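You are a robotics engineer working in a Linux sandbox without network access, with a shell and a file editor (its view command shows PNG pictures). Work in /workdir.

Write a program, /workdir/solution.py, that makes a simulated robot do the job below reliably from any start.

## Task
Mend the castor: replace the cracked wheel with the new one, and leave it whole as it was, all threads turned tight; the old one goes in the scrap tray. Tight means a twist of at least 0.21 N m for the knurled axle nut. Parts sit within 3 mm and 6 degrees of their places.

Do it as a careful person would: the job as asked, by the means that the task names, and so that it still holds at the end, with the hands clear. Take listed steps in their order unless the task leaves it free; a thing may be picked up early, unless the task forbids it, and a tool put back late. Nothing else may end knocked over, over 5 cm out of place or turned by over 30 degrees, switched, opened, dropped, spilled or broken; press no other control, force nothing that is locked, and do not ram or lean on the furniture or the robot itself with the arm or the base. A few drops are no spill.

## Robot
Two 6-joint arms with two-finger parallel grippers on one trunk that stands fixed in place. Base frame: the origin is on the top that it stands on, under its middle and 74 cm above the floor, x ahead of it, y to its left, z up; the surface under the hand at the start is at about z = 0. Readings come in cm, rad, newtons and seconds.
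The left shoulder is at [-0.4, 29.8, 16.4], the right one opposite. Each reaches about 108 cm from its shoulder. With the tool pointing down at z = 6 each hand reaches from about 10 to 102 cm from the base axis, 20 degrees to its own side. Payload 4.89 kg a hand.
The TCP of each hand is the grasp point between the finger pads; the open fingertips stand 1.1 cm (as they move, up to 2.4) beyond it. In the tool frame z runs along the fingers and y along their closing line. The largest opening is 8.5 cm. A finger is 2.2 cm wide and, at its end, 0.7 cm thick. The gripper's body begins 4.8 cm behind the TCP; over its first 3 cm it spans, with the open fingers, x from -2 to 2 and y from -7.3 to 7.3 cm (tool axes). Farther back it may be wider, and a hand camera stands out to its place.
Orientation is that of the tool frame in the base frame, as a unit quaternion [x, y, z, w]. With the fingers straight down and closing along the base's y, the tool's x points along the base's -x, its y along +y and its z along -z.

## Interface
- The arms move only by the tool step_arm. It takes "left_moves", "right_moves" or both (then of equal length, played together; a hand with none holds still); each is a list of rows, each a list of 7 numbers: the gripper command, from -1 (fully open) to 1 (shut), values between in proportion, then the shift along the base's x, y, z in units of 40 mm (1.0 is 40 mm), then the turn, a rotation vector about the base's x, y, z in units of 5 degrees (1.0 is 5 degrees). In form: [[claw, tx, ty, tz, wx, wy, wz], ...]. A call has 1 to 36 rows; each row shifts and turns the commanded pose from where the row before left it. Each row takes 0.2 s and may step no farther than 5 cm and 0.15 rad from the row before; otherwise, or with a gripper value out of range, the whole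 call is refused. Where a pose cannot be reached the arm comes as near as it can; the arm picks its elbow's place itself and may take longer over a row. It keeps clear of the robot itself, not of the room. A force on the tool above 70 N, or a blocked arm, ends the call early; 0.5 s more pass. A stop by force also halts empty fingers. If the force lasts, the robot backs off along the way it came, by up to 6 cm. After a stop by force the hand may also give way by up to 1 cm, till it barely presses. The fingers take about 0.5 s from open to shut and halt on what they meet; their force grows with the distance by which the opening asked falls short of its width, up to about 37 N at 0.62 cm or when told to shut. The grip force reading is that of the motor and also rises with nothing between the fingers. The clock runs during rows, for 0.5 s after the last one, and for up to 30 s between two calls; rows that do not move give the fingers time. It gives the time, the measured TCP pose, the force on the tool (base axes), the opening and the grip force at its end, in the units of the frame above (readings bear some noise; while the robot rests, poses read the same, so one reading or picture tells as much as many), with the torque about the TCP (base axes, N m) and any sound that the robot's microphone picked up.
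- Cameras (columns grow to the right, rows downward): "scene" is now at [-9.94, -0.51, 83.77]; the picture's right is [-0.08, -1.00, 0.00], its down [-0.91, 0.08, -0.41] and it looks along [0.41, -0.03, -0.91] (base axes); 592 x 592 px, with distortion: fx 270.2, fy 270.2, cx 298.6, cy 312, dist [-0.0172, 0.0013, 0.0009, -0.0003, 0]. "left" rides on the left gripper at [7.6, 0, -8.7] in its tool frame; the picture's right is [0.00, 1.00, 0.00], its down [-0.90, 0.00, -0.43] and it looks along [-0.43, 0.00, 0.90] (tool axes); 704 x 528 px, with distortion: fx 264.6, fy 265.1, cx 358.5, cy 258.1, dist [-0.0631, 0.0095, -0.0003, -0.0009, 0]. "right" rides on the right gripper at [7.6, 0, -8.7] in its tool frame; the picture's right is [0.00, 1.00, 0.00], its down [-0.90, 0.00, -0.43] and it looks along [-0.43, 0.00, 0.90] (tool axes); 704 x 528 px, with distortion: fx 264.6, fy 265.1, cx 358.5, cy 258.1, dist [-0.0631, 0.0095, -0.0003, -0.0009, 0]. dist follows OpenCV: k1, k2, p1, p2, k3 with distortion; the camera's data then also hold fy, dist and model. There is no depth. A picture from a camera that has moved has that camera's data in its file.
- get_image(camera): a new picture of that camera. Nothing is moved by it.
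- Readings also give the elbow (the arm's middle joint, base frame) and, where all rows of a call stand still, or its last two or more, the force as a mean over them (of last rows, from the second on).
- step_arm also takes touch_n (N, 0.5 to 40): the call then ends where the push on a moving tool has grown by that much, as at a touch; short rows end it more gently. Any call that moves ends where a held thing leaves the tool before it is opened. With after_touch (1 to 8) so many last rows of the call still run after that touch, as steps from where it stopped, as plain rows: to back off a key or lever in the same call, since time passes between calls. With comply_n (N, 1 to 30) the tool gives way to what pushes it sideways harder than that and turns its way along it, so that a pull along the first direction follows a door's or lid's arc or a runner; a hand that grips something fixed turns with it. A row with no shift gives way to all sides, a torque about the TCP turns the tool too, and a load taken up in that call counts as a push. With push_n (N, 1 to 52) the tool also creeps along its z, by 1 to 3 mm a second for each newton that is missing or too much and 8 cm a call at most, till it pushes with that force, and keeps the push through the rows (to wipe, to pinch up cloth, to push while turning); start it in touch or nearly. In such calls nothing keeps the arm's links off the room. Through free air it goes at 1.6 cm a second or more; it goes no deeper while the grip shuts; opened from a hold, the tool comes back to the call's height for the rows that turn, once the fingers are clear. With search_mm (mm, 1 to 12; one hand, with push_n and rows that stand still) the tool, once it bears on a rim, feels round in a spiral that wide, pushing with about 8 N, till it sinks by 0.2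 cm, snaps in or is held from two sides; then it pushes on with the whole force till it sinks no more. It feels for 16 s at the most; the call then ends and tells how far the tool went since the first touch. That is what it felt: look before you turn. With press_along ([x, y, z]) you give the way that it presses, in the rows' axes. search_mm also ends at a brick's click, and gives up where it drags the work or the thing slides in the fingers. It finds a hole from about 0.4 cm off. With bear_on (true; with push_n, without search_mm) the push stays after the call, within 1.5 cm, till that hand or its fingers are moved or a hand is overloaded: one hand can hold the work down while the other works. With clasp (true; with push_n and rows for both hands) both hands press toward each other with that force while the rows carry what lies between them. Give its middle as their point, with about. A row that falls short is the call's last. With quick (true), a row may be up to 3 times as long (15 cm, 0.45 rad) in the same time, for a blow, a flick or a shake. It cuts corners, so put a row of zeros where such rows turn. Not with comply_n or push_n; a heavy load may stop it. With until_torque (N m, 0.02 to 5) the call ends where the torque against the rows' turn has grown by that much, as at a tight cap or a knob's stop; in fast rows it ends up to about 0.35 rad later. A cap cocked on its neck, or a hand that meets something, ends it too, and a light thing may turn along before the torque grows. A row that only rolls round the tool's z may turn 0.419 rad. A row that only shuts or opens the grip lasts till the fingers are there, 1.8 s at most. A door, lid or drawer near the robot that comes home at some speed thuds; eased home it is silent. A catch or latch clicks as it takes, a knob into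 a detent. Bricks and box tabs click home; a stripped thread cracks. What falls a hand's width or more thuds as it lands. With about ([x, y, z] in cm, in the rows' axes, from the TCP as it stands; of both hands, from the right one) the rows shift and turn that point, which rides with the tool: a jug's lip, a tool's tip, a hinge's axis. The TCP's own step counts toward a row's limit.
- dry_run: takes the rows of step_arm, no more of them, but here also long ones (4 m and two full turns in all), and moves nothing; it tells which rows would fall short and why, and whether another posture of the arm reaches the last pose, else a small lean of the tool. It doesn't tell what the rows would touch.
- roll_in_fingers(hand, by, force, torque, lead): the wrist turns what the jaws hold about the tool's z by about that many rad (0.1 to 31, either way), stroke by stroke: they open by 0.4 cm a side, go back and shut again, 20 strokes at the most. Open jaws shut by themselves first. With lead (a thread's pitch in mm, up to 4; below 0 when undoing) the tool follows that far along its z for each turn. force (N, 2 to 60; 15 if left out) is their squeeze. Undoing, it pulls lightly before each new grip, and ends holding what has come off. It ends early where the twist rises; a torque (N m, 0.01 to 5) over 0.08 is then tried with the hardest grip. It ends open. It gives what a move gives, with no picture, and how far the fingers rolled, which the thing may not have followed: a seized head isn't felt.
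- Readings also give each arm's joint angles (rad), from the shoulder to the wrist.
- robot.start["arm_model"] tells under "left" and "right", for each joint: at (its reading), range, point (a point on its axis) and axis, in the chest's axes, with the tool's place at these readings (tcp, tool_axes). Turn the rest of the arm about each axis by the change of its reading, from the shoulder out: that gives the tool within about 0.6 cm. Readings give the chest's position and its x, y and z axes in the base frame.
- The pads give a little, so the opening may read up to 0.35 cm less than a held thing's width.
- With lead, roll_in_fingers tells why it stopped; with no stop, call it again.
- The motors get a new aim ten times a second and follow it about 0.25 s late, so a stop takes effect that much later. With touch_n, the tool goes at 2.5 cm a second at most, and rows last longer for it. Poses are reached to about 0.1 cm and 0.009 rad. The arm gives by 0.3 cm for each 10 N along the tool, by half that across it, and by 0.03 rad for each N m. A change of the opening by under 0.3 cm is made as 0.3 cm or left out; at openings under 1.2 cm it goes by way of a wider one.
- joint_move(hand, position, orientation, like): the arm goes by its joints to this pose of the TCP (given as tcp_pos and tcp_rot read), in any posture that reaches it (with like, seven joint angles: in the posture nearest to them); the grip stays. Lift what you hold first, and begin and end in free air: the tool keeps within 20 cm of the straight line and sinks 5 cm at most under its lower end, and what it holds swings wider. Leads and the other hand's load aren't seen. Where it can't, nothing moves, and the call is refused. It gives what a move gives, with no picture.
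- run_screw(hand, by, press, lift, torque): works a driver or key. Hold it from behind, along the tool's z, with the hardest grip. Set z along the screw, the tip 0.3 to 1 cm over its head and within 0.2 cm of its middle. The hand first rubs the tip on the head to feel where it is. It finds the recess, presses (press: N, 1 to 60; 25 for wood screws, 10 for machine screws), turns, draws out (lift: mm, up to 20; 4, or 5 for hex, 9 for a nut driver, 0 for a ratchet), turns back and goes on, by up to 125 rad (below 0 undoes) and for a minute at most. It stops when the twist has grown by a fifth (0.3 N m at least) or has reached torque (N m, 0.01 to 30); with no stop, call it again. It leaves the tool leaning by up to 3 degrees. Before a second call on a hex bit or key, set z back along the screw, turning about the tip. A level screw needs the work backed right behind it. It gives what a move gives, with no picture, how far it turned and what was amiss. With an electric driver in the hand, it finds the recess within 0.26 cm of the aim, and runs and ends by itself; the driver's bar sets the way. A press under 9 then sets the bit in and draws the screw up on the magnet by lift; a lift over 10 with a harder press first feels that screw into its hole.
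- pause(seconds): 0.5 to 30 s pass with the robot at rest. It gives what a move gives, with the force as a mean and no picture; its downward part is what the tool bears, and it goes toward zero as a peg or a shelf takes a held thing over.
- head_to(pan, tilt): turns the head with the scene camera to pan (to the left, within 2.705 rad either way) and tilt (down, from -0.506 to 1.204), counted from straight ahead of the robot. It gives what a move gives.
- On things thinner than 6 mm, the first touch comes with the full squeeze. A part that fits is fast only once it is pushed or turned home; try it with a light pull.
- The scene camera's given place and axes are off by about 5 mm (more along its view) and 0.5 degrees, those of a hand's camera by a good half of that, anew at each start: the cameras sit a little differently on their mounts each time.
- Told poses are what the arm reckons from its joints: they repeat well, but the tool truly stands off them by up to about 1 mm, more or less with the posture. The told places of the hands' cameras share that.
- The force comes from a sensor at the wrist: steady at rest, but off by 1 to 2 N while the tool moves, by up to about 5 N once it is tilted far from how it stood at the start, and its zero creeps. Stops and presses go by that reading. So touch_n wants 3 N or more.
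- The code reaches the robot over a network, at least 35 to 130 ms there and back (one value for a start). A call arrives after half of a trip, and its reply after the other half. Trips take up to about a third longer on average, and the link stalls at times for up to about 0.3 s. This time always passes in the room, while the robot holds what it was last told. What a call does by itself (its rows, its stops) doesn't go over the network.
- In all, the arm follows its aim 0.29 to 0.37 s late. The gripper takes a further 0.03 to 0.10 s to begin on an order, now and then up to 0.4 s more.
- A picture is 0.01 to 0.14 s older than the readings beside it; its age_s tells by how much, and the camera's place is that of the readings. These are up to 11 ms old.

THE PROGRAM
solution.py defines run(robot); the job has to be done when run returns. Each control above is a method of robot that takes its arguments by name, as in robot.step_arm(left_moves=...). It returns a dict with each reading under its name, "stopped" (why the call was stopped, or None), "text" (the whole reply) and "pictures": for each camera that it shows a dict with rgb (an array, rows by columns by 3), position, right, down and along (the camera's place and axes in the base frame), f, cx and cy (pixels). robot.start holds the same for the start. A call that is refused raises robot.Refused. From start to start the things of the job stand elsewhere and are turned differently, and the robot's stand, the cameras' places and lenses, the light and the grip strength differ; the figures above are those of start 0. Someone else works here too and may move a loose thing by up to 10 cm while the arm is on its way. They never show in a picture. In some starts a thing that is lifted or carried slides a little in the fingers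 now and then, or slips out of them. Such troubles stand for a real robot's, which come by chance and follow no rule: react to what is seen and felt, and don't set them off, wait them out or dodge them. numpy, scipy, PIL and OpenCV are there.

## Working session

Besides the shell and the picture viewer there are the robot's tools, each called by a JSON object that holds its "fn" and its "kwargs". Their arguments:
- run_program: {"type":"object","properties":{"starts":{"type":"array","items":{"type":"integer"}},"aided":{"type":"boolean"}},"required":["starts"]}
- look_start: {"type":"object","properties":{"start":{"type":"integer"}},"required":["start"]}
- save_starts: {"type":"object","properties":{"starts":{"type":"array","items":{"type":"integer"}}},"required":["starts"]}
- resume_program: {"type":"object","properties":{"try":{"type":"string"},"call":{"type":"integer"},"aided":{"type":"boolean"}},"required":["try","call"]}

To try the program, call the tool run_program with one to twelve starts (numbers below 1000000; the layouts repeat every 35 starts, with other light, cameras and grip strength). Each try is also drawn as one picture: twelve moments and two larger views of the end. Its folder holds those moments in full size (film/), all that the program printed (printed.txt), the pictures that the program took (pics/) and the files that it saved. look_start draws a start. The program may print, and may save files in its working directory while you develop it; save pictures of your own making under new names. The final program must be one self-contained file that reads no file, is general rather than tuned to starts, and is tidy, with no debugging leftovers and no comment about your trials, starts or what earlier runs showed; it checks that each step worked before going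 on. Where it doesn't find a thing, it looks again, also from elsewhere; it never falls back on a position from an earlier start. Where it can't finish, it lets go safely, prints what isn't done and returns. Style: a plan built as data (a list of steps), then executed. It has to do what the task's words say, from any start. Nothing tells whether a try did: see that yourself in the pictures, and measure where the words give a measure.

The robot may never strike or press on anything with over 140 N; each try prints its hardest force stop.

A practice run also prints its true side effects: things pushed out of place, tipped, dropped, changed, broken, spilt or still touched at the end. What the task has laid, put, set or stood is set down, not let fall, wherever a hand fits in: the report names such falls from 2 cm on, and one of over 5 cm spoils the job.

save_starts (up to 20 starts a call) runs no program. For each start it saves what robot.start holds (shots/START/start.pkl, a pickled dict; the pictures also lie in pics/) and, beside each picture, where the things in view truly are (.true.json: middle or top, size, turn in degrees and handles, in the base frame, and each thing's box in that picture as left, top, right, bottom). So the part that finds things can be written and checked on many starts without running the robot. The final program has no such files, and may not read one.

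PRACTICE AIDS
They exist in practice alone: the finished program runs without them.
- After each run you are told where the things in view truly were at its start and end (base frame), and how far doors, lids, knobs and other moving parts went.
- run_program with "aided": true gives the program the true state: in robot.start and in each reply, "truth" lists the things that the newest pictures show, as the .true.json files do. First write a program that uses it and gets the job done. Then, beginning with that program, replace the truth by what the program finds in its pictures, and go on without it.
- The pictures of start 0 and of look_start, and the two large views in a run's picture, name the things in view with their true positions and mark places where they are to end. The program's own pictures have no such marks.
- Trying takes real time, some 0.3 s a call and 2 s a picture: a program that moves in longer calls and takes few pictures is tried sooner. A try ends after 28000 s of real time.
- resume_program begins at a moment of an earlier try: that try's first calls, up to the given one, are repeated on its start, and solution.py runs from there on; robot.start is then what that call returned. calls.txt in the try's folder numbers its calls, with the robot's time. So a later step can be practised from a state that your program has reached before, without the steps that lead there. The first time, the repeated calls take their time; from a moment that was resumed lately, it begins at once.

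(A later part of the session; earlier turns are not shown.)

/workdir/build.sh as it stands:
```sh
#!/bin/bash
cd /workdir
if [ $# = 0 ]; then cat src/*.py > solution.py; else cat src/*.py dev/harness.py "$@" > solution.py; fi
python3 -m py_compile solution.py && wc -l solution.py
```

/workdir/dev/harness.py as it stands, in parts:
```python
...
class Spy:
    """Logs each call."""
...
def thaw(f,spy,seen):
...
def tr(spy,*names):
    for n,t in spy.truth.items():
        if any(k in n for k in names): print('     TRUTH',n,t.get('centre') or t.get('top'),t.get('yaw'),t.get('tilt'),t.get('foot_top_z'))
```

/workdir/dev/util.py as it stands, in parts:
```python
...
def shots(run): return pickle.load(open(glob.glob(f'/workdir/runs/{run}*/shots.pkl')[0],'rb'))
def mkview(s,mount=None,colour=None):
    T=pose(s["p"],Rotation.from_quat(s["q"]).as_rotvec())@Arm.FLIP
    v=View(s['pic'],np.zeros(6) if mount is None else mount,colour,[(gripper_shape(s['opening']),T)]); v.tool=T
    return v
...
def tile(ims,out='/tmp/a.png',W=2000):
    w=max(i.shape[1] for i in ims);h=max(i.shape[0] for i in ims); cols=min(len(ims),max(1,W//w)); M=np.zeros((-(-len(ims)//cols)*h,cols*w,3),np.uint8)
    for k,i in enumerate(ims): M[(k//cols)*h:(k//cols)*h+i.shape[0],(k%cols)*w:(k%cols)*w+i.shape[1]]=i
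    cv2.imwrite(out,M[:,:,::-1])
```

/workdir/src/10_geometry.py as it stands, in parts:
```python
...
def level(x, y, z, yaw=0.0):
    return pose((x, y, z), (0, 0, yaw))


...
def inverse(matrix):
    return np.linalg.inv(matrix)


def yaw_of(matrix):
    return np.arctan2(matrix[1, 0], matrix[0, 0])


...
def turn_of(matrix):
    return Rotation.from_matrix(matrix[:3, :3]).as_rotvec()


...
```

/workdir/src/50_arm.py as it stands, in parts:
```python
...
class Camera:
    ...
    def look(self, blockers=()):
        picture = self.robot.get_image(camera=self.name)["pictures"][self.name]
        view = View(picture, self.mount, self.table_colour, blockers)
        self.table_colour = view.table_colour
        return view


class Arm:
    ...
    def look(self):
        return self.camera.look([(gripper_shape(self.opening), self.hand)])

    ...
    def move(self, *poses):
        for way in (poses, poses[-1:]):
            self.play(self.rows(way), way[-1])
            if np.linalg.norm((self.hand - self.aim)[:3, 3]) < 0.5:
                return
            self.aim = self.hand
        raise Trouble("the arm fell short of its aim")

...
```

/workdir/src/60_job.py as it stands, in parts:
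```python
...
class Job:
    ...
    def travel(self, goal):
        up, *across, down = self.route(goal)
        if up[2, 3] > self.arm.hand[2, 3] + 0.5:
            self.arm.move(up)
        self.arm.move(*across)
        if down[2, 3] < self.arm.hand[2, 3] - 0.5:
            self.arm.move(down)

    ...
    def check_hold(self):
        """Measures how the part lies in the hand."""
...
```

```bash
cd /workdir && cut -c1-230 runs/010_start0/printed.txt | head -150
```

```text
STEP 0 find_castor [] after call 0
  #1 image left (shot 0)
  #2 image right (shot 1)
  #3 image scene (shot 2)
     search [(0.82, [27.8, -15.0]), (0.58, [-4.6, 40.8]), (0.51, [35.0, 8.4])]
STEP 1 park_other_arm [] after call 3
  #4 t4 l12  [15.18, 13.49, 61.98] yaw -0.799 tilt 0.002 F [0.6, -0.4, 0.5] T [0.07, 0.07, -0.02] o 8.52  
STEP 2 survey [] after call 4
  #5 t8 r11  [27.76, -15.01, 32.0] yaw 0.784 tilt 0.002 F [0.4, 0.0, -0.1] T [0.01, 0.06, 0.0] o 8.52  
  #6 image right (shot 3)
     search [(0.93, [27.8, -15.3])]
     align [ 28.126 -15.292   0.   ] yaw 0.782 agree 0.73 change [ 0.251 -0.209  0.   ] [0.    0.    0.062]
  #7 image scene (shot 4)
     search [(0.7, [7.1, 15.9]), (0.7, [10.1, 12.9]), (0.57, [2.3, 21.3]), (0.54, [2.9, 5.1])]
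     align [ 8.267 13.51   0.   ] yaw 0.769 agree 0.31 change [-0.555 -2.597  0.   ] [0.    0.    0.114]
     align [ 8.34  13.376  0.   ] yaw 0.757 agree 0.31 change [-1.132  1.458  0.   ] [0.    0.    0.103]
     align [ 2.366 20.776  0.   ] yaw -1.022 agree 0.16 change [ 0.481 -0.232  0.   ] [0.    0.    0.025]
     align [2.526 4.881 0.   ] yaw 1.316 agree 0.18 change [-0.323  0.328  0.   ] [0.    0.    0.007]
     search [(0.87, [56.3, -29.1]), (0.7, [28.7, -14.7]), (0.54, [35.9, 8.1]), (0.54, [50.3, -8.1])]
     align [ 55.664 -28.874   0.   ] yaw 0.000 agree 0.66 change [-0.662  0.217  0.   ] [0. 0. 0.]
     align [36.413  9.11   0.   ] yaw -0.000 agree 0.31 change [0.487 1.002 0.   ] [ 0.  0. -0.]
     align [51.762 -7.011  0.   ] yaw 0.000 agree 0.35 change [1.436 1.081 0.   ] [0. 0. 0.]
  #9 t11 r3  [28.48, -15.16, 31.99] yaw 0.483 tilt 0.002 F [-0.1, 0.2, 0.4] T [-0.03, 0.0, -0.01] o 8.52  
  #10 image right (shot 5)
     search [(0.72, [7.1, 15.9]), (0.69, [9.5, 12.9]), (0.53, [4.1, 5.1]), (0.37, [2.9, 44.7])]
     align [ 7.953 13.446  0.   ] yaw 0.726 agree 0.42 change [-0.842 -2.457  0.   ] [0.    0.    0.071]
     align [ 8.114 13.432  0.   ] yaw 0.832 agree 0.38 change [-0.444  1.439  0.   ] [ 0.     0.    -0.085]
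     align [4.28  5.597 0.   ] yaw 1.436 agree 0.16 change [ 0.505 -0.089  0.   ] [ 0.     0.    -0.004]
     align [ 3.126 44.693  0.   ] yaw 1.088 agree 0.31 change [ 0.087 -0.181  0.   ] [0.    0.    0.041]
STEP 3 measure_castor [] after call 10
  #11 t17 r18  [28.08, -15.29, 17.92] yaw 2.826 tilt 0.006 F [-0.1, 0.0, 0.5] T [0.0, -0.01, 0.01] o 8.52  
  #12 t18 r1  [28.08, -15.3, 16.94] yaw 2.824 tilt 0.006 F [-0.1, -0.5, 0.1] T [0.06, 0.0, 0.01] o 8.52  
  #13 image right (shot 6)
  #14 t19 r1  [28.03, -15.29, 17.93] yaw 2.824 tilt 0.004 F [-0.5, -0.3, -0.4] T [0.04, -0.07, -0.01] o 8.52  
  #15 t22 r12  [28.05, -15.3, 17.97] yaw 1.263 tilt 0.002 F [0.3, -0.3, 0.5] T [0.05, 0.05, 0.01] o 8.52  
  #16 t23 r1  [28.04, -15.31, 16.97] yaw 1.263 tilt 0.002 F [-0.5, 0.1, 0.5] T [-0.01, -0.06, 0.02] o 8.52  
  #17 image right (shot 7)
  #18 t24 r1  [28.04, -15.32, 17.95] yaw 1.263 tilt 0.002 F [-0.2, 0.0, -0.2] T [0.01, -0.03, -0.01] o 8.52  
  #19 t28 r12  [28.05, -15.33, 17.91] yaw -0.295 tilt 0.004 F [-0.2, -0.1, 0.1] T [0.0, -0.01, -0.01] o 8.52  
  #20 t29 r1  [28.05, -15.32, 16.95] yaw -0.293 tilt 0.004 F [0.2, -0.1, 0.4] T [0.02, 0.03, 0.0] o 8.52  
  #21 image right (shot 8)
  #22 t30 r1  [28.04, -15.31, 17.92] yaw -0.293 tilt 0.003 F [-0.1, 0.1, 0.0] T [-0.01, 0.0, -0.02] o 8.52  
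  #23 t33 r12  [28.05, -15.3, 17.96] yaw -1.857 tilt 0.002 F [0.0, 0.4, 0.0] T [-0.05, 0.01, 0.0] o 8.52  
  #24 t34 r1  [28.05, -15.32, 16.98] yaw -1.855 tilt 0.002 F [0.0, -0.5, 1.0] T [0.07, 0.01, 0.0] o 8.52  
  #25 image right (shot 9)
     align [ 28.153 -15.397   0.   ] yaw 0.781 agree 0.70 change [-0.055 -0.093  0.   ] [ 0.003  0.001 -0.001]
mount [-0.193 -0.136 -0.043 -0.004  0.003  0.003] castor [ 28.183 -15.416] 0.7811732937961688
STEP 4 unscrew ['nut'] after call 25
  #26 t37 r2  [28.05, -15.32, 16.98] yaw -1.855 tilt 0.002 F [-0.3, -0.6, 1.0] T [0.08, -0.03, 0.0] o 4.32  
  #27 t38 r1  [28.07, -15.31, 17.95] yaw -1.855 tilt 0.002 F [0.3, -0.2, 0.0] T [0.01, 0.06, -0.01] o 4.32  
  #28 t39 r2  [28.17, -15.45, 17.98] yaw -2.120 tilt 0.002 F [0.3, 0.2, -0.1] T [-0.03, 0.03, -0.01] o 4.32  
  #29 t40 r1  [28.08, -15.41, 15.39] yaw -2.119 tilt 0.004 F [-0.1, 0.3, 0.1] T [-0.05, 0.0, 0.0] o 4.32  
  #30 t41 r1  [28.18, -15.46, 15.08] yaw -2.119 tilt 0.004 F [0.0, 0.3, 0.1] T [-0.05, 0.02, 0.01] o 4.32  
  #31 t42 r1  [28.23, -15.32, 14.77] yaw -2.119 tilt 0.007 F [0.3, 0.4, 0.4] T [-0.05, 0.05, -0.01] o 4.32  
  #32 t44 r6 {'touch_n': 4.0} [28.18, -15.41, 13.14] yaw -2.119 tilt 0.004 F [-0.5, 0.5, 0.8] T [-0.08, -0.06, 0.01] o 4.32  
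  #33 t45 r2  [28.25, -15.43, 13.2] yaw -2.118 tilt 0.008 F [3.2, -2.5, 1.0] T [0.07, 0.12, 0.05] o 2.92  
  #34 t49 r14  [28.26, -15.57, 13.31] yaw 3.082 tilt 0.008 F [2.5, -8.3, 2.8] T [0.07, 0.01, -0.02] o 2.83  
  #35 t50 r9 {'touch_n': 5} [28.26, -15.57, 13.31] yaw 3.082 tilt 0.008 F [-1.4, -5.1, 1.7] T [0.04, -0.17, 0.0] o 2.83 stopped in row 4 (right hand): the force on the tool changed by as muc 
  #36 t51 r1  [28.26, -15.57, 13.31] yaw 3.082 tilt 0.008 F [1.9, -9.5, 1.3] T [0.1, -0.15, 0.03] o 2.83  
  #37 t53 r2  [28.26, -15.57, 13.3] yaw 3.082 tilt 0.010 F [-0.2, -0.2, 0.2] T [0.03, -0.02, 0.0] o 4.28  
  #38 t57 r14  [28.21, -15.38, 13.28] yaw -2.122 tilt 0.009 F [0.0, 0.0, 0.2] T [-0.01, 0.01, 0.0] o 4.28  
  #39 t58 r2  [28.26, -15.41, 13.31] yaw -2.122 tilt 0.007 F [3.8, 0.4, -0.2] T [-0.09, -0.1, 0.02] o 2.96  
  #40 t62 r14  [28.13, -15.58, 13.43] yaw 3.082 tilt 0.004 F [-4.7, -9.1, 4.3] T [0.02, 0.02, -0.04] o 2.89  
  #41 t64 r9 {'touch_n': 5} [28.13, -15.58, 13.43] yaw 3.088 tilt 0.004 F [-0.3, -4.4, 0.2] T [-0.07, 0.0, -0.01] o 2.89 stopped in row 5 (right hand): the force on the tool changed by as muc 
  #42 t64 r1  [28.13, -15.57, 13.43] yaw 3.090 tilt 0.002 F [-4.2, -8.1, 1.3] T [0.01, -0.01, 0.0] o 2.89  
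  #43 t67 r2  [28.13, -15.58, 13.42] yaw 3.092 tilt 0.002 F [0.1, 0.1, -0.1] T [-0.02, 0.03, 0.0] o 4.28  
  #44 t70 r14  [28.21, -15.39, 13.43] yaw -2.118 tilt 0.008 F [-0.1, 0.1, 0.6] T [-0.01, -0.01, -0.01] o 4.28  
  #45 t72 r2  [28.25, -15.41, 13.45] yaw -2.118 tilt 0.008 F [2.5, -1.3, 1.9] T [-0.05, 0.05, 0.02] o 2.96  
  #46 t75 r14  [28.13, -15.55, 13.54] yaw 3.086 tilt 0.003 F [-5.1, -9.1, 5.1] T [0.01, 0.02, -0.04] o 2.89  
  #47 t77 r9 {'touch_n': 5} [28.13, -15.55, 13.54] yaw 3.092 tilt 0.003 F [-0.8, -4.4, 1.3] T [0.03, 0.02, -0.01] o 2.89 stopped in row 5 (right hand): the force on the tool changed by as muc 
  #48 t78 r1  [28.14, -15.55, 13.54] yaw 3.090 tilt 0.000 F [-4.2, -8.0, 2.4] T [-0.02, 0.06, 0.03] o 2.89  
  #49 t80 r2  [28.13, -15.55, 13.53] yaw 3.092 tilt 0.000 F [0.1, 0.0, 0.9] T [0.01, 0.03, 0.0] o 4.28  
  #50 t83 r14  [28.2, -15.41, 13.51] yaw -2.119 tilt 0.007 F [0.0, 0.0, 0.6] T [0.0, 0.02, 0.0] o 4.28  
  #51 t84 r2  [28.23, -15.43, 13.58] yaw -2.118 tilt 0.010 F [1.8, -1.2, 2.2] T [-0.05, -0.03, -0.02] o 2.96  
  #52 t88 r14  [28.09, -15.56, 13.68] yaw 3.082 tilt 0.003 F [-4.1, -9.6, 5.4] T [-0.01, 0.21, -0.05] o 2.89  
  #53 t90 r9 {'touch_n': 5} [28.09, -15.56, 13.68] yaw 3.090 tilt 0.004 F [-3.6, -4.9, 2.0] T [0.09, 0.01, -0.03] o 2.89 stopped in row 5 (right hand): the force on the tool changed by as muc 
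  #54 t91 r1  [28.09, -15.55, 13.68] yaw 3.090 tilt 0.003 F [-3.8, -8.8, 2.4] T [0.09, 0.07, -0.02] o 2.89  
  #55 t92 r2  [28.09, -15.56, 13.67] yaw 3.092 tilt 0.003 F [0.3, 0.4, 0.0] T [-0.05, 0.05, -0.01] o 4.28  
  #56 t96 r14  [28.18, -15.42, 13.62] yaw -2.120 tilt 0.006 F [0.4, 0.5, 0.2] T [-0.07, 0.06, -0.01] o 4.28  
  #57 t97 r2  [28.25, -15.45, 13.66] yaw -2.120 tilt 0.009 F [2.2, -0.5, 0.4] T [-0.17, -0.02, -0.02] o 2.96  
  #58 t101 r14  [28.07, -15.55, 13.76] yaw 3.084 tilt 0.006 F [-4.3, -8.4, 4.4] T [-0.03, 0.2, -0.04] o 2.89  
  #59 t103 r9 {'touch_n': 5} [28.07, -15.55, 13.76] yaw 3.090 tilt 0.003 F [-4.5, -4.4, 1.8] T [0.06, -0.02, -0.04] o 2.89 stopped in row 5 (right hand): the force on the tool changed by as muc 
  #60 t104 r1  [28.07, -15.55, 13.75] yaw 3.092 tilt 0.002 F [-3.5, -7.6, 1.0] T [-0.04, 0.09, -0.01] o 2.89  
  #61 t105 r2  [28.07, -15.56, 13.75] yaw 3.094 tilt 0.002 F [0.1, 0.0, 0.0] T [0.0, 0.01, 0.0] o 4.28  
  #62 t109 r14  [28.2, -15.38, 13.7] yaw -2.122 tilt 0.006 F [0.1, 0.2, 0.4] T [-0.03, 0.02, -0.01] o 4.28  
  #63 t111 r2  [28.26, -15.42, 13.74] yaw -2.122 tilt 0.009 F [4.4, -0.3, 0.1] T [-0.03, 0.06, 0.03] o 2.96  
  #64 t115 r14  [28.12, -15.55, 13.83] yaw 3.082 tilt 0.003 F [-4.4, -8.6, 4.7] T [0.02, -0.02, -0.04] o 2.83  
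  #65 t116 r9 {'touch_n': 5} [28.12, -15.55, 13.83] yaw 3.086 tilt 0.002 F [-0.2, -3.9, 0.8] T [-0.03, 0.01, 0.0] o 2.83 stopped in row 5 (right hand): the force on the tool changed by as muc 
  #66 t117 r1  [28.12, -15.55, 13.83] yaw 3.088 tilt 0.002 F [-3.8, -7.9, 1.5] T [0.02, -0.05, 0.0] o 2.83  
  #67 t119 r2  [28.12, -15.55, 13.83] yaw 3.090 tilt 0.002 F [-0.3, 0.1, 0.2] T [-0.01, -0.03, 0.0] o 4.28  
  #68 t122 r14  [28.25, -15.39, 13.83] yaw -2.118 tilt 0.006 F [0.4, 0.7, 0.2] T [-0.1, 0.06, 0.0] o 4.28  
  #69 t124 r2  [28.28, -15.41, 13.85] yaw -2.119 tilt 0.008 F [1.8, 0.0, 1.5] T [-0.19, -0.03, 0.02] o 2.96  
  #70 t128 r14  [28.13, -15.55, 13.96] yaw 3.082 tilt 0.004 F [-4.3, -8.6, 5.7] T [-0.05, -0.01, -0.04] o 2.89  
  #71 t129 r9 {'touch_n': 5} [28.12, -15.55, 13.96] yaw 3.088 tilt 0.004 F [0.1, -3.8, 1.2] T [0.0, -0.04, -0.01] o 2.89 stopped in row 5 (right hand): the force on the tool changed by as muc 
  #72 t130 r1  [28.13, -15.55, 13.96] yaw 3.088 tilt 0.004 F [-3.7, -7.4, 2.0] T [-0.04, -0.05, 0.0] o 2.89  
  #73 t132 r2  [28.12, -15.56, 13.96] yaw 3.090 tilt 0.004 F [0.0, 0.6, 0.3] T [-0.09, 0.01, -0.01] o 4.28  
  #74 t135 r14  [28.23, -15.36, 13.94] yaw -2.119 tilt 0.007 F [0.0, 0.6, 0.3] T [-0.1, 0.02, 0.0] o 4.28  
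  #75 t137 r2  [28.27, -15.38, 13.97] yaw -2.118 tilt 0.013 F [3.1, -0.1, 0.6] T [-0.05, -0.11, 0.04] o 2.96  
  #76 t141 r14  [28.16, -15.52, 14.02] yaw 3.084 tilt 0.002 F [0.3, -3.8, 3.9] T [-0.22, 0.07, -0.01] o 2.89  
  #77 t144 r9 {'touch_n': 5} [28.23, -15.41, 14.72] yaw 3.082 tilt 0.003 F [0.1, 0.5, -0.6] T [-0.08, 0.03, -0.01] o 2.89  
  #78 t144 r1 {'touch_n': 15} [28.17, -15.43, 15.06] yaw 3.082 tilt 0.003 F [0.0, 0.6, -0.3] T [-0.09, 0.02, 0.0] o 2.89  
  #79 t146 r1  [28.22, -15.41, 17.98] yaw 3.082 tilt 0.003 F [-0.2, 0.5, -0.5] T [-0.07, -0.02, -0.01] o 2.89  
  #80 image right (shot 10)
     align [ 28.188 -15.289  15.304] yaw 3.082 agree 0.73 change [ 0.044 -0.114 -0.05 ] [ 0.001 -0.019 -0.   ]
     TRUTH knurled axle nut [28.3, -15.4, 16.2] 106.0 1 [15.3, 17.0]
     in hand [-0.007 -0.117 -0.05 ] [ 0.001 -0.019 -0.   ]
STEP 5 lay_aside ['nut'] after call 80
  #82 t152 r24  [16.84, 0.05, 18.01] yaw 0.784 tilt 0.002 F [0.2, 0.2, 0.0] T [-0.03, 0.04, -0.01] o 2.89  
  #83 image right (shot 11)
     align [16.908  0.206 15.268] yaw 0.784 agree 0.79 change [ 0.111  0.171 -0.069] [-0.001 -0.013 -0.   ]
  #84 image right (shot 12)
  #85 t153 r3  [16.89, -0.19, 8.24] yaw 0.786 tilt 0.002 F [0.4, -0.1, -0.1] T [0.02, 0.06, 0.02] o 2.83  
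  #86 t156 r10 {'touch_n': 4.0} [16.87, -0.19, 3.57] yaw 0.786 tilt 0.002 F [0.3, 0.8, 0.0] T [-0.13, 0.05, 0.01] o 2.83  
  #87 t158 r11 {'touch_n': 4.0} [16.88, -0.18, 2.95] yaw 0.786 tilt 0.002 F [-0.3, 0.3, 1.0] T [-0.02, -0.06, 0.0] o 2.83 stopped in row 6 (right hand): the force on the tool changed by as muc 
  #88 t159 r2  [16.88, -0.18, 2.95] yaw 0.786 tilt 0.002 F [-0.5, 0.2, 1.1] T [-0.03, -0.06, 0.01] o 4.28  
  #89 t161 r4  [16.87, -0.19, 17.99] yaw 0.786 tilt 0.002 F [0.0, 0.7, 0.9] T [-0.1, 0.01, 0.0] o 4.28  
  #90 image right (shot 13)
     align [16.829 -0.081  0.   ] yaw 0.781 agree 0.91 change [-0.178  0.063  0.   ] [ 0.  0. -0.]
     TRUTH knurled axle nut [16.9, -0.2, 0.8] -27.0 0 [0.0, 1.6]
STEP 6 take_off ['washer'] after call 90
  #91 t162 r2  [16.86, -0.19, 18.0] yaw 0.786 tilt 0.002 F [-0.1, 0.4, 0.5] T [-0.06, -0.01, 0.0] o 4.0  
  #92 t166 r16  [28.12, -15.46, 17.98] yaw -0.784 tilt 0.004 F [0.6, 1.0, 0.4] T [-0.13, 0.09, 0.01] o 4.0  
  #93 t167 r1  [28.11, -15.42, 14.03] yaw -0.781 tilt 0.003 F [-0.3, 1.0, 0.8] T [-0.14, -0.03, 0.01] o 4.0  
  #94 t168 r1  [28.23, -15.46, 13.72] yaw -0.790 tilt 0.006 F [0.4, 0.4, 1.2] T [-0.05, 0.06, 0.01] o 4.0  
  #95 t169 r1  [28.14, -15.44, 13.43] yaw -0.790 tilt 0.003 F [-0.3, 0.4, 1.1] T [-0.06, -0.04, 0.02] o 4.0  
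  #96 t173 r15 {'touch_n': 4.0} [28.13, -15.41, 12.32] yaw -0.790 tilt 0.002 F [0.1, 0.2, 1.7] T [-0.05, 0.04, 0.01] o 4.0 stopped in row 15 (right hand): the force on the tool changed by as mu 
  #97 t174 r1  [28.14, -15.38, 12.5] yaw -0.790 tilt 0.002 F [0.0, 0.2, 1.0] T [-0.03, 0.01, 0.0] o 4.0  
  #98 t176 r2  [28.14, -15.38, 12.5] yaw -0.790 tilt 0.002 F [0.2, 0.6, 0.6] T [-0.09, 0.05, -0.01] o 2.56  
  #99 t177 r5 {'touch_n': 15} [28.14, -15.43, 14.84] yaw -0.790 tilt 0.003 F [-0.5, 0.6, 0.1] T [-0.08, -0.06, -0.01] o 2.56  
  #100 t178 r1  [28.13, -15.43, 17.94] yaw -0.790 tilt 0.003 F [0.1, 0.1, 0.2] T [0.0, 0.01, 0.0] o 2.56  
  #101 image right (shot 14)
     align [ 28.248 -15.416  15.527] yaw -0.790 agree 0.67 change [0.076 0.1   0.014] [ 0.001 -0.009  0.   ]
     TRUTH thick washer [28.3, -15.5, 15.8] -45.0 0 [15.5, 16.0]
     in hand [0.053 0.096 0.014] [ 0.001 -0.009  0.   ]
STEP 7 lay_aside ['washer'] after call 101
  #103 t184 r22  [40.96, -30.13, 17.96] yaw 0.782 tilt 0.007 F [0.2, 0.3, 0.8] T [-0.04, 0.04, 0.0] o 0.0 stopped in row 22 (right hand): the held thing left the tool; the comm ['heard: thud']
Traceback (most recent call last):
  File "solution.py", line 1151, in run
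    getattr(job,action)(*[job.parts[n] for n in names])
    ~~~~~~~~~~~~~~~~~~~^^^^^^^^^^^^^^^^^^^^^^^^^^^^^^^^
  File "solution.py", line 982, in lay_aside
    self.travel(at_height(hand, CRUISE))
    ~~~~~~~~~~~^^^^^^^^^^^^^^^^^^^^^^^^^
  File "solution.py", line 761, in travel
    self.arm.move(*across)
    ~~~~~~~~~~~~~^^^^^^^^^
  File "solution.py", line 614, in move
    self.play(self.rows(way), way[-1])
    ~~~~~~~~~^^^^^^^^^^^^^^^^^^^^^^^^^
  File "solution.py", line 608, in play
```

View /workdir/runs/010_start0/film.png

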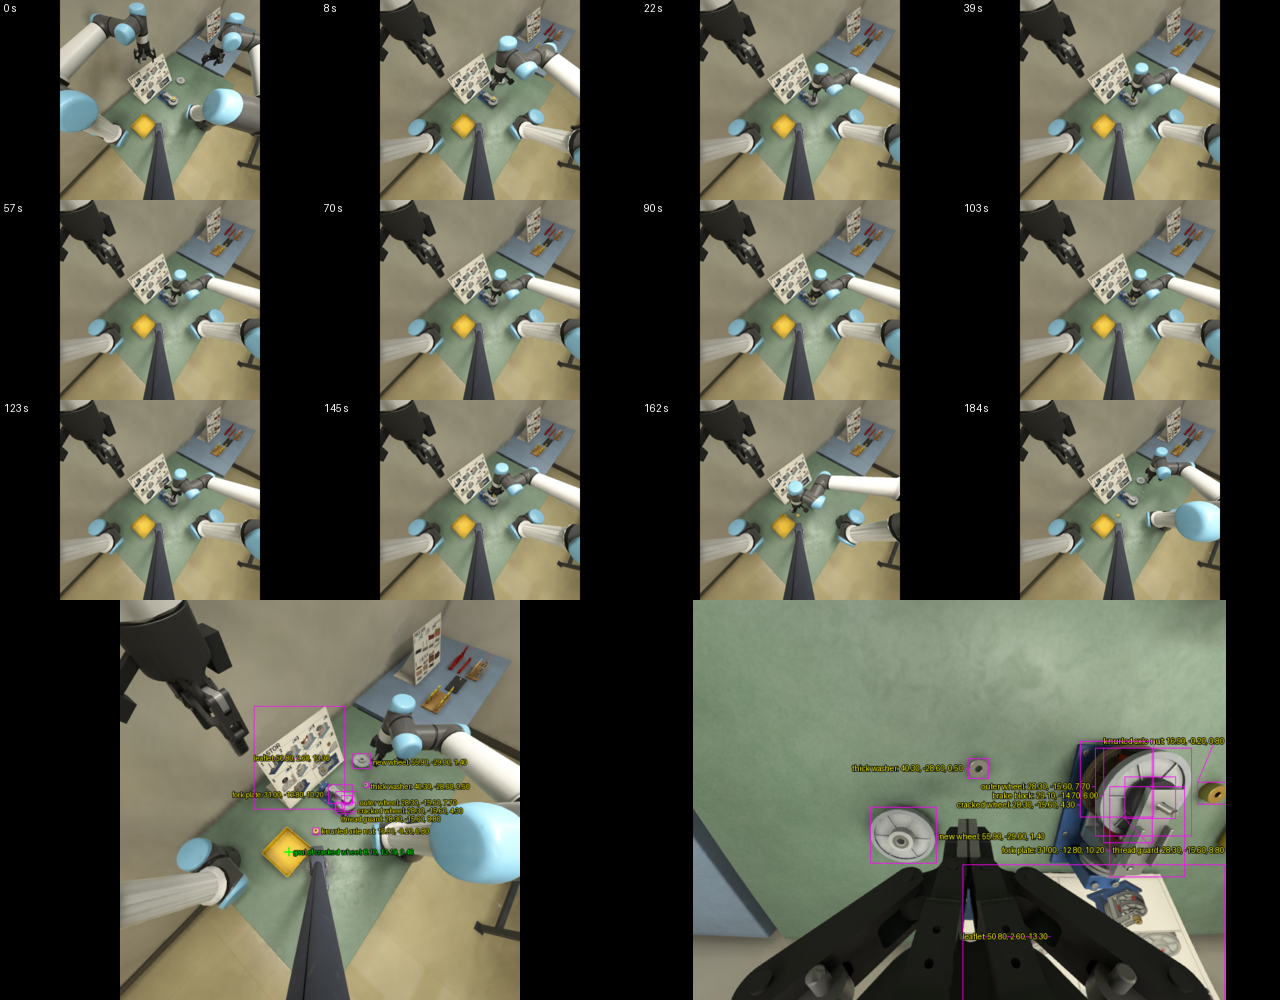

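```bash
cd /workdir && cat >> dev/harness.py <<'E'
def resumed(robot,run,step):
    import glob
    spy=Spy(robot); n,f=pickle.load(open(glob.glob(f'/workdir/runs/{run}*/states.pkl')[0],'rb'))[step]
    spy.n=n; job=thaw(f,spy,{}); spy.side=job.arm.side
    return spy,job
E
cat > dev/x1.py <<'E'
def run(robot):
    spy,job=resumed(robot,'010',7)
    try:
        for k in range(4):
            spy.pause(seconds=4); job.check_hold(); tr(spy,'washer'); print((job.in_hand@job.held.grip)[:3,3],turn_of(job.in_hand))
        for k in range(6):
            job.arm.move(level(3,-3,0)@job.arm.aim); job.check_hold(); tr(spy,'washer'); print((job.in_hand@job.held.grip)[:3,3],turn_of(job.in_hand))
    except Exception: print(traceback.format_exc())
    finally: pickle.dump(spy.shots,open('shots.pkl','wb'))
E
./build.sh dev/x1.py; sed -n 99,104p runs/010_start0/calls.txt; ls -la runs/010_start0
```

```text
1157 solution.py
99 177.3 s step_arm
100 178.3 s step_arm
101 178.4 s get_image
102 178.7 s dry_run
103 183.8 s step_arm
total 18036
drwxr-xr-x  4 agent agent     4096 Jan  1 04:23 .
drwxr-xr-x 10 agent agent     4096 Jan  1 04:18 ..
-rw-r--r--  1 agent agent     2003 Jan  1  1970 calls.txt
drwxr-xr-x  2 agent agent     4096 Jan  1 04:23 film
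-rw-r--r--  1 agent agent  1064410 Jan  1  1970 film.png
drwxr-xr-x  2 agent agent     4096 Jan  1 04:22 pics
-rw-r--r--  1 agent agent    14893 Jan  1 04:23 printed.txt
-rw-r--r--  1 agent agent 16629789 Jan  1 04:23 shots.pkl
-rw-r--r--  1 agent agent    54458 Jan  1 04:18 solution.py
-rw-r--r--  1 agent agent   671825 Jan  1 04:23 states.pkl
```

{"fn": "resume_program", "kwargs": {"try": "010_start0", "call": 101, "aided": true}}

```text
start 0: the program ran to its end; ended at 207 s after 20 calls; force stops 0; side effects: castor washer is still touched; picture: runs/011_start0/film.png
truly, at the start (base frame, cm): new wheel middle [55.9, -29.0, 1.4], turned -50.0 degrees; brake block middle [29.1, -14.7, 6.0], turned -45.0 degrees; outer wheel middle [28.3, -15.6, 7.7], turned -45.0 degrees; thread guard middle [28.3, -15.6, 8.8], turned -45.0 degrees; fork plate middle [31.0, -12.8, 10.2], turned -45.0 degrees; thick washer middle [28.3, -15.6, 10.4], turned -45.0 degrees; knurled axle nut middle [28.3, -15.6, 11.4], turned -45.0 degrees; cracked wheel middle [28.3, -15.6, 4.3], turned -45.0 degrees; scrap tray top [8.1, 13.1, 0.4], turned -45.0 degrees; leaflet middle [50.8, 2.6, 13.3], turned -48.0 degrees
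truly, at the end (base frame, cm): new wheel middle [55.9, -29.0, 1.4], turned -50.0 degrees; outer wheel middle [28.3, -15.6, 7.7], turned -45.0 degrees; thread guard middle [28.3, -15.6, 8.8], turned -45.0 degrees; fork plate middle [31.0, -12.8, 10.2], turned -45.0 degrees; thick washer middle [46.3, -33.6, 15.8], turned -45.0 degrees; knurled axle nut middle [16.9, -0.2, 0.8], turned -27.0 degrees; cracked wheel middle [28.3, -15.6, 4.3], turned -45.0 degrees; scrap tray top [8.1, 13.1, 0.4], turned -45.0 degrees; leaflet middle [50.8, 2.6, 13.3], turned -48.0 degrees
2, -15.42, 17.96] yaw -0.790 tilt 0.003 F [0.1, 0.2, 0.4] T [-0.02, 0.01, -0.01] o 2.56  
  #109 image right (shot 3)
     align [ 28.259 -15.447  15.473] yaw -0.790 agree 0.76 change [ 0.003 -0.006 -0.006] [ 0.003 -0.005 -0.   ]
     TRUTH thick washer [28.3, -15.5, 15.8] -45.0 0 [15.6, 16.1]
[ 0.049  0.07  -0.051] [ 0.007 -0.031  0.   ]
  #110 t199 r2  [31.13, -18.39, 17.93] yaw -0.790 tilt 0.003 F [-0.4, 1.0, 1.0] T [-0.15, -0.03, 0.01] o 2.56  
  #111 image right (shot 4)
     align [ 31.303 -18.432  15.426] yaw -0.790 agree 0.69 change [ 0.03   0.012 -0.027] [-0.002 -0.001  0.   ]
     TRUTH thick washer [31.3, -18.5, 15.8] -45.0 0 [15.5, 16.0]
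[ 0.076  0.086 -0.078] [ 0.006 -0.032  0.   ]
  #112 t201 r2  [34.14, -21.44, 18.0] yaw -0.790 tilt 0.003 F [-0.3, 0.7, 0.6] T [-0.1, -0.03, 0.0] o 2.56  
  #113 image right (shot 5)
     align [ 34.321 -21.485  15.506] yaw -0.790 agree 0.56 change [0.008 0.004 0.009] [-0.004  0.002  0.   ]
     TRUTH thick washer [34.3, -21.5, 15.9] -45.0 0 [15.6, 16.1]
[ 0.089  0.1   -0.068] [ 0.002 -0.03  -0.   ]
  #114 t202 r2  [37.16, -24.43, 18.02] yaw -0.790 tilt 0.003 F [0.1, 0.4, 1.0] T [-0.07, 0.04, 0.0] o 2.56  
  #115 image right (shot 6)
     align [ 37.307 -24.457  15.578] yaw -0.790 agree 0.60 change [-0.036 -0.012  0.054] [-0.002  0.001  0.   ]
     TRUTH thick washer [37.3, -24.6, 15.9] -45.0 0 [15.6, 16.1]
[ 0.054  0.093 -0.016] [-0.001 -0.029 -0.   ]
  #116 t204 r2  [40.19, -27.41, 18.02] yaw -0.790 tilt 0.003 F [-0.4, 1.4, 0.9] T [-0.2, -0.04, 0.01] o 2.56  
  #117 image right (shot 7)
     align [ 40.331 -27.44   15.606] yaw -0.790 agree 0.60 change [-0.001 -0.006  0.028] [-0.001  0.01  -0.   ]
     TRUTH thick washer [40.4, -27.5, 15.9] -45.0 0 [15.6, 16.1]
[0.076 0.09  0.013] [-0.002 -0.019 -0.   ]
  #118 t205 r2  [43.13, -30.41, 17.95] yaw -0.790 tilt 0.004 F [-0.2, -0.3, 1.1] T [0.03, -0.01, 0.01] o 2.56  
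  #119 image right (shot 8)
     align [ 43.277 -30.388  15.542] yaw -0.790 agree 0.70 change [-0.026  0.038  0.006] [-0.003  0.013  0.   ]
     TRUTH thick washer [43.3, -30.5, 15.8] -45.0 0 [15.6, 16.1]
[0.081 0.137 0.019] [-0.005 -0.007 -0.   ]
  #120 t207 r2  [46.11, -33.45, 17.91] yaw -0.790 tilt 0.004 F [-0.5, 0.3, 0.5] T [-0.04, -0.06, 0.01] o 2.56  
  #121 image right (shot 9)
     align [ 46.23  -33.428  15.545] yaw -0.791 agree 0.74 change [-0.019 -0.02   0.043] [-0.005  0.008 -0.   ]
     TRUTH thick washer [46.3, -33.6, 15.8] -45.0 0 [15.5, 16.0]
[0.081 0.129 0.062] [-0.01   0.001 -0.   ]
```

```bash
cd /workdir && cat > dev/x1.py <<'E'
def run(robot):
    spy,job=resumed(robot,'010',7)
    try:
        home=job.arm.aim.copy()
        for k in range(3):
            job.travel(level(41,-30,18,0.785)); job.check_hold(); tr(spy,'washer')
            job.travel(home); job.check_hold(); tr(spy,'washer')
    except Exception: print(traceback.format_exc())
    finally:
        spy.pause(seconds=2); job.arm.look(); tr(spy,'washer')
        pickle.dump(spy.shots,open('shots.pkl','wb'))
E
./build.sh dev/x1.py
```

```text
1159 solution.py
```

{"fn": "resume_program", "kwargs": {"try": "010_start0", "call": 101, "aided": true}}

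```text
start 0: the program ran to its end; ended at 214 s after 14 calls; force stops 0; side effects: castor washer is still touched; picture: runs/012_start0/film.png
truly, at the start (base frame, cm): new wheel middle [55.9, -29.0, 1.4], turned -50.0 degrees; brake block middle [29.1, -14.7, 6.0], turned -45.0 degrees; outer wheel middle [28.3, -15.6, 7.7], turned -45.0 degrees; thread guard middle [28.3, -15.6, 8.8], turned -45.0 degrees; fork plate middle [31.0, -12.8, 10.2], turned -45.0 degrees; thick washer middle [28.3, -15.6, 10.4], turned -45.0 degrees; knurled axle nut middle [28.3, -15.6, 11.4], turned -45.0 degrees; cracked wheel middle [28.3, -15.6, 4.3], turned -45.0 degrees; scrap tray top [8.1, 13.1, 0.4], turned -45.0 degrees; leaflet middle [50.8, 2.6, 13.3], turned -48.0 degrees
truly, at the end (base frame, cm): new wheel middle [55.9, -29.0, 1.4], turned -50.0 degrees; brake block middle [29.1, -14.7, 6.0], turned -45.0 degrees; outer wheel middle [28.3, -15.6, 7.7], turned -45.0 degrees; thread guard middle [28.3, -15.6, 8.8], turned -45.0 degrees; fork plate middle [31.0, -12.8, 10.2], turned -45.0 degrees; thick washer middle [28.3, -15.5, 15.8], turned -45.0 degrees; knurled axle nut middle [16.9, -0.2, 0.8], turned -27.0 degrees; cracked wheel middle [28.3, -15.6, 4.3], turned -45.0 degrees; scrap tray top [8.1, 13.1, 0.4], turned -45.0 degrees; leaflet middle [50.8, 2.6, 13.3], turned -48.0 degrees; scrap tray middle [8.1, 13.1, 2.0], turned -45.0 degrees
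  #102 t184 r22  [40.95, -30.04, 17.96] yaw 0.789 tilt 0.002 F [0.0, 0.7, 0.6] T [-0.09, 0.01, 0.01] o 2.56  
  #103 image right (shot 0)
     align [ 41.065 -29.814  15.559] yaw 0.789 agree 0.69 change [ 0.168 -0.017  0.01 ] [-0.001  0.006  0.   ]
     TRUTH thick washer [41.1, -30.0, 15.8] 46.0 0 [15.6, 16.1]
  #104 t189 r22  [28.14, -15.44, 17.98] yaw -0.792 tilt 0.006 F [0.0, 0.5, 0.7] T [-0.06, 0.01, 0.01] o 2.56  
  #105 image right (shot 1)
     align [ 28.254 -15.444  15.555] yaw -0.792 agree 0.64 change [-0.149  0.006 -0.023] [ 0.    -0.009  0.   ]
     TRUTH thick washer [28.3, -15.5, 15.9] -45.0 0 [15.6, 16.1]
  #106 t195 r22  [40.99, -30.07, 17.97] yaw 0.788 tilt 0.006 F [-0.6, 0.8, 0.5] T [-0.11, -0.07, 0.01] o 2.56  
  #107 image right (shot 2)
     align [ 41.095 -29.816  15.543] yaw 0.788 agree 0.69 change [ 0.172  0.022 -0.003] [-0.004  0.008 -0.   ]
     TRUTH thick washer [41.1, -30.0, 15.8] 45.0 0 [15.5, 16.1]
  #108 t200 r22  [28.2, -15.43, 18.02] yaw -0.795 tilt 0.007 F [-0.5, 0.7, 0.4] T [-0.09, -0.07, -0.01] o 2.56  
  #109 image right (shot 3)
     align [ 28.337 -15.404  15.549] yaw -0.795 agree 0.65 change [-0.175 -0.004 -0.045] [ 0.001 -0.005  0.   ]
     TRUTH thick washer [28.4, -15.5, 15.9] -45.0 0 [15.6, 16.1]
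  #110 t206 r22  [40.99, -30.05, 17.97] yaw 0.786 tilt 0.004 F [-0.6, 0.7, 0.9] T [-0.11, -0.08, -0.01] o 2.56  
  #111 image right (shot 4)
     align [ 41.094 -29.781  15.573] yaw 0.786 agree 0.70 change [0.173 0.    0.072] [-0.002  0.003  0.   ]
     TRUTH thick washer [41.1, -30.0, 15.9] 45.0 0 [15.6, 16.1]
  #112 t211 r22  [28.12, -15.39, 17.98] yaw -0.792 tilt 0.008 F [0.5, 0.0, 0.6] T [0.01, 0.07, 0.0] o 2.56  
  #113 image right (shot 5)
     align [ 28.227 -15.348  15.586] yaw -0.792 agree 0.69 change [-0.202  0.007  0.005] [ 0.003 -0.01  -0.   ]
     TRUTH thick washer [28.3, -15.5, 15.8] -45.0 0 [15.6, 16.1]
  #114 t214 r0 {'seconds': 2} [28.14, -15.41, 17.98] yaw -0.792 tilt 0.008 F [0.8, -0.5, 0.5] T [0.08, 0.11, 0.0] o 2.56  
  #115 image right (shot 6)
     TRUTH thick washer [28.3, -15.5, 15.8] -45.0 0 [15.6, 16.1]
```

```bash
cd /workdir && python3 - <<'E'
import sys; sys.path.insert(0,'/workdir/dev')
from util import *
for run in ('012','010'):
  for s in shots(run):
    if s.get('cam')!='right': continue
    v=mkview(s,colour=np.zeros(3)); rel=inverse(v.tool)@v.told
    print(s['tag'],s['p'],round(yaw_of(v.tool),2),rel[:3,3],turn_of(rel),s['pic']['position'],s['pic'].get('age_s'))
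S=shots('012'); print(S[0]['pic'].keys())
tile([cv2.resize(s['pic']['rgb'][260:400,290:430],None,fx=4,fy=4,interpolation=cv2.INTER_CUBIC) for s in S[:3]])
E
```

```text
103  [40.95, -30.04, 17.96] 0.79 [-7.587  0.05   8.644] [1.974 1.975 0.449] [ 35.56 -35.37  26.61] 0.032
105  [28.14, -15.44, 17.98] -0.79 [-7.693  0.082  8.654] [1.976 1.976 0.445] [22.85 -9.91 26.67] 0.014
107  [40.99, -30.07, 17.97] 0.79 [-7.547  0.082  8.611] [1.975 1.975 0.449] [ 35.63 -35.32  26.62] 0.016
109  [28.2, -15.43, 18.02] -0.79 [-7.703  0.075  8.574] [1.974 1.976 0.449] [22.87 -9.94 26.64] 0.015
111  [40.99, -30.05, 17.97] 0.79 [-7.576  0.092  8.647] [1.974 1.973 0.449] [ 35.6  -35.37  26.62] 0.044
113  [28.12, -15.39, 17.98] -0.79 [-7.694  0.084  8.624] [1.977 1.975 0.45 ] [22.84 -9.88 26.66] 0.026
115  [28.14, -15.41, 17.98] -0.79 [-7.716  0.077  8.624] [1.976 1.975 0.45 ] [22.84 -9.89 26.66] 0.027
2 find_castor [44.26, -42.9, 32.76] 0.0 [-7.607  0.097  8.615] [1.976 1.974 0.449] [ 36.67 -42.82  41.39] 0.043
6 survey [27.76, -15.01, 32.0] 0.78 [-7.552  0.098  8.636] [1.975 1.975 0.446] [ 22.35 -20.29  40.63] 0.041
10 survey [28.48, -15.16, 31.99] 0.48 [-7.579  0.072  8.635] [1.973 1.975 0.448] [ 21.75 -18.61  40.64] 0.036
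13 measure_castor [28.08, -15.3, 16.94] 2.82 [-7.555 -0.105  8.666] [1.975 1.974 0.443] [ 35.33 -17.53  25.58] 0.02
17 measure_castor [28.04, -15.31, 16.97] 1.26 [-7.53   0.037  8.651] [1.974 1.974 0.449] [ 25.71 -22.46  25.63] 0.022
21 measure_castor [28.05, -15.32, 16.95] -0.29 [-7.66   0.097  8.635] [1.977 1.974 0.449] [ 20.75 -12.98  25.58] 0.021
25 measure_castor [28.05, -15.32, 16.98] -1.85 [-7.755 -0.016  8.622] [1.975 1.975 0.445] [30.22 -7.86 25.59] 0.016
80 unscrew nut [28.22, -15.41, 17.98] 3.08 [-7.617 -0.084  8.655] [1.975 1.972 0.444] [ 35.81 -15.8   26.65] 0.044
83 lay_aside nut [16.84, 0.05, 18.01] 0.78 [-7.545  0.034  8.626] [1.975 1.975 0.449] [11.48 -5.27 26.63] 0.015
84 lay_aside nut [16.84, 0.05, 18.01] 0.78 [-7.545  0.02   8.626] [1.974 1.975 0.449] [11.49 -5.28 26.63] 0.025
90 lay_aside nut [16.87, -0.19, 17.99] 0.79 [-7.595  0.055  8.636] [1.975 1.972 0.45 ] [11.47 -5.54 26.62] 0.046
101 take_off washer [28.13, -15.43, 17.94] -0.79 [-7.689  0.095  8.642] [1.978 1.975 0.446] [22.81 -9.89 26.59] 0.02
dict_keys(['position', 'right', 'down', 'along', 'f', 'cx', 'cy', 'fy', 'dist', 'model', 'age_s', 'rgb'])
```

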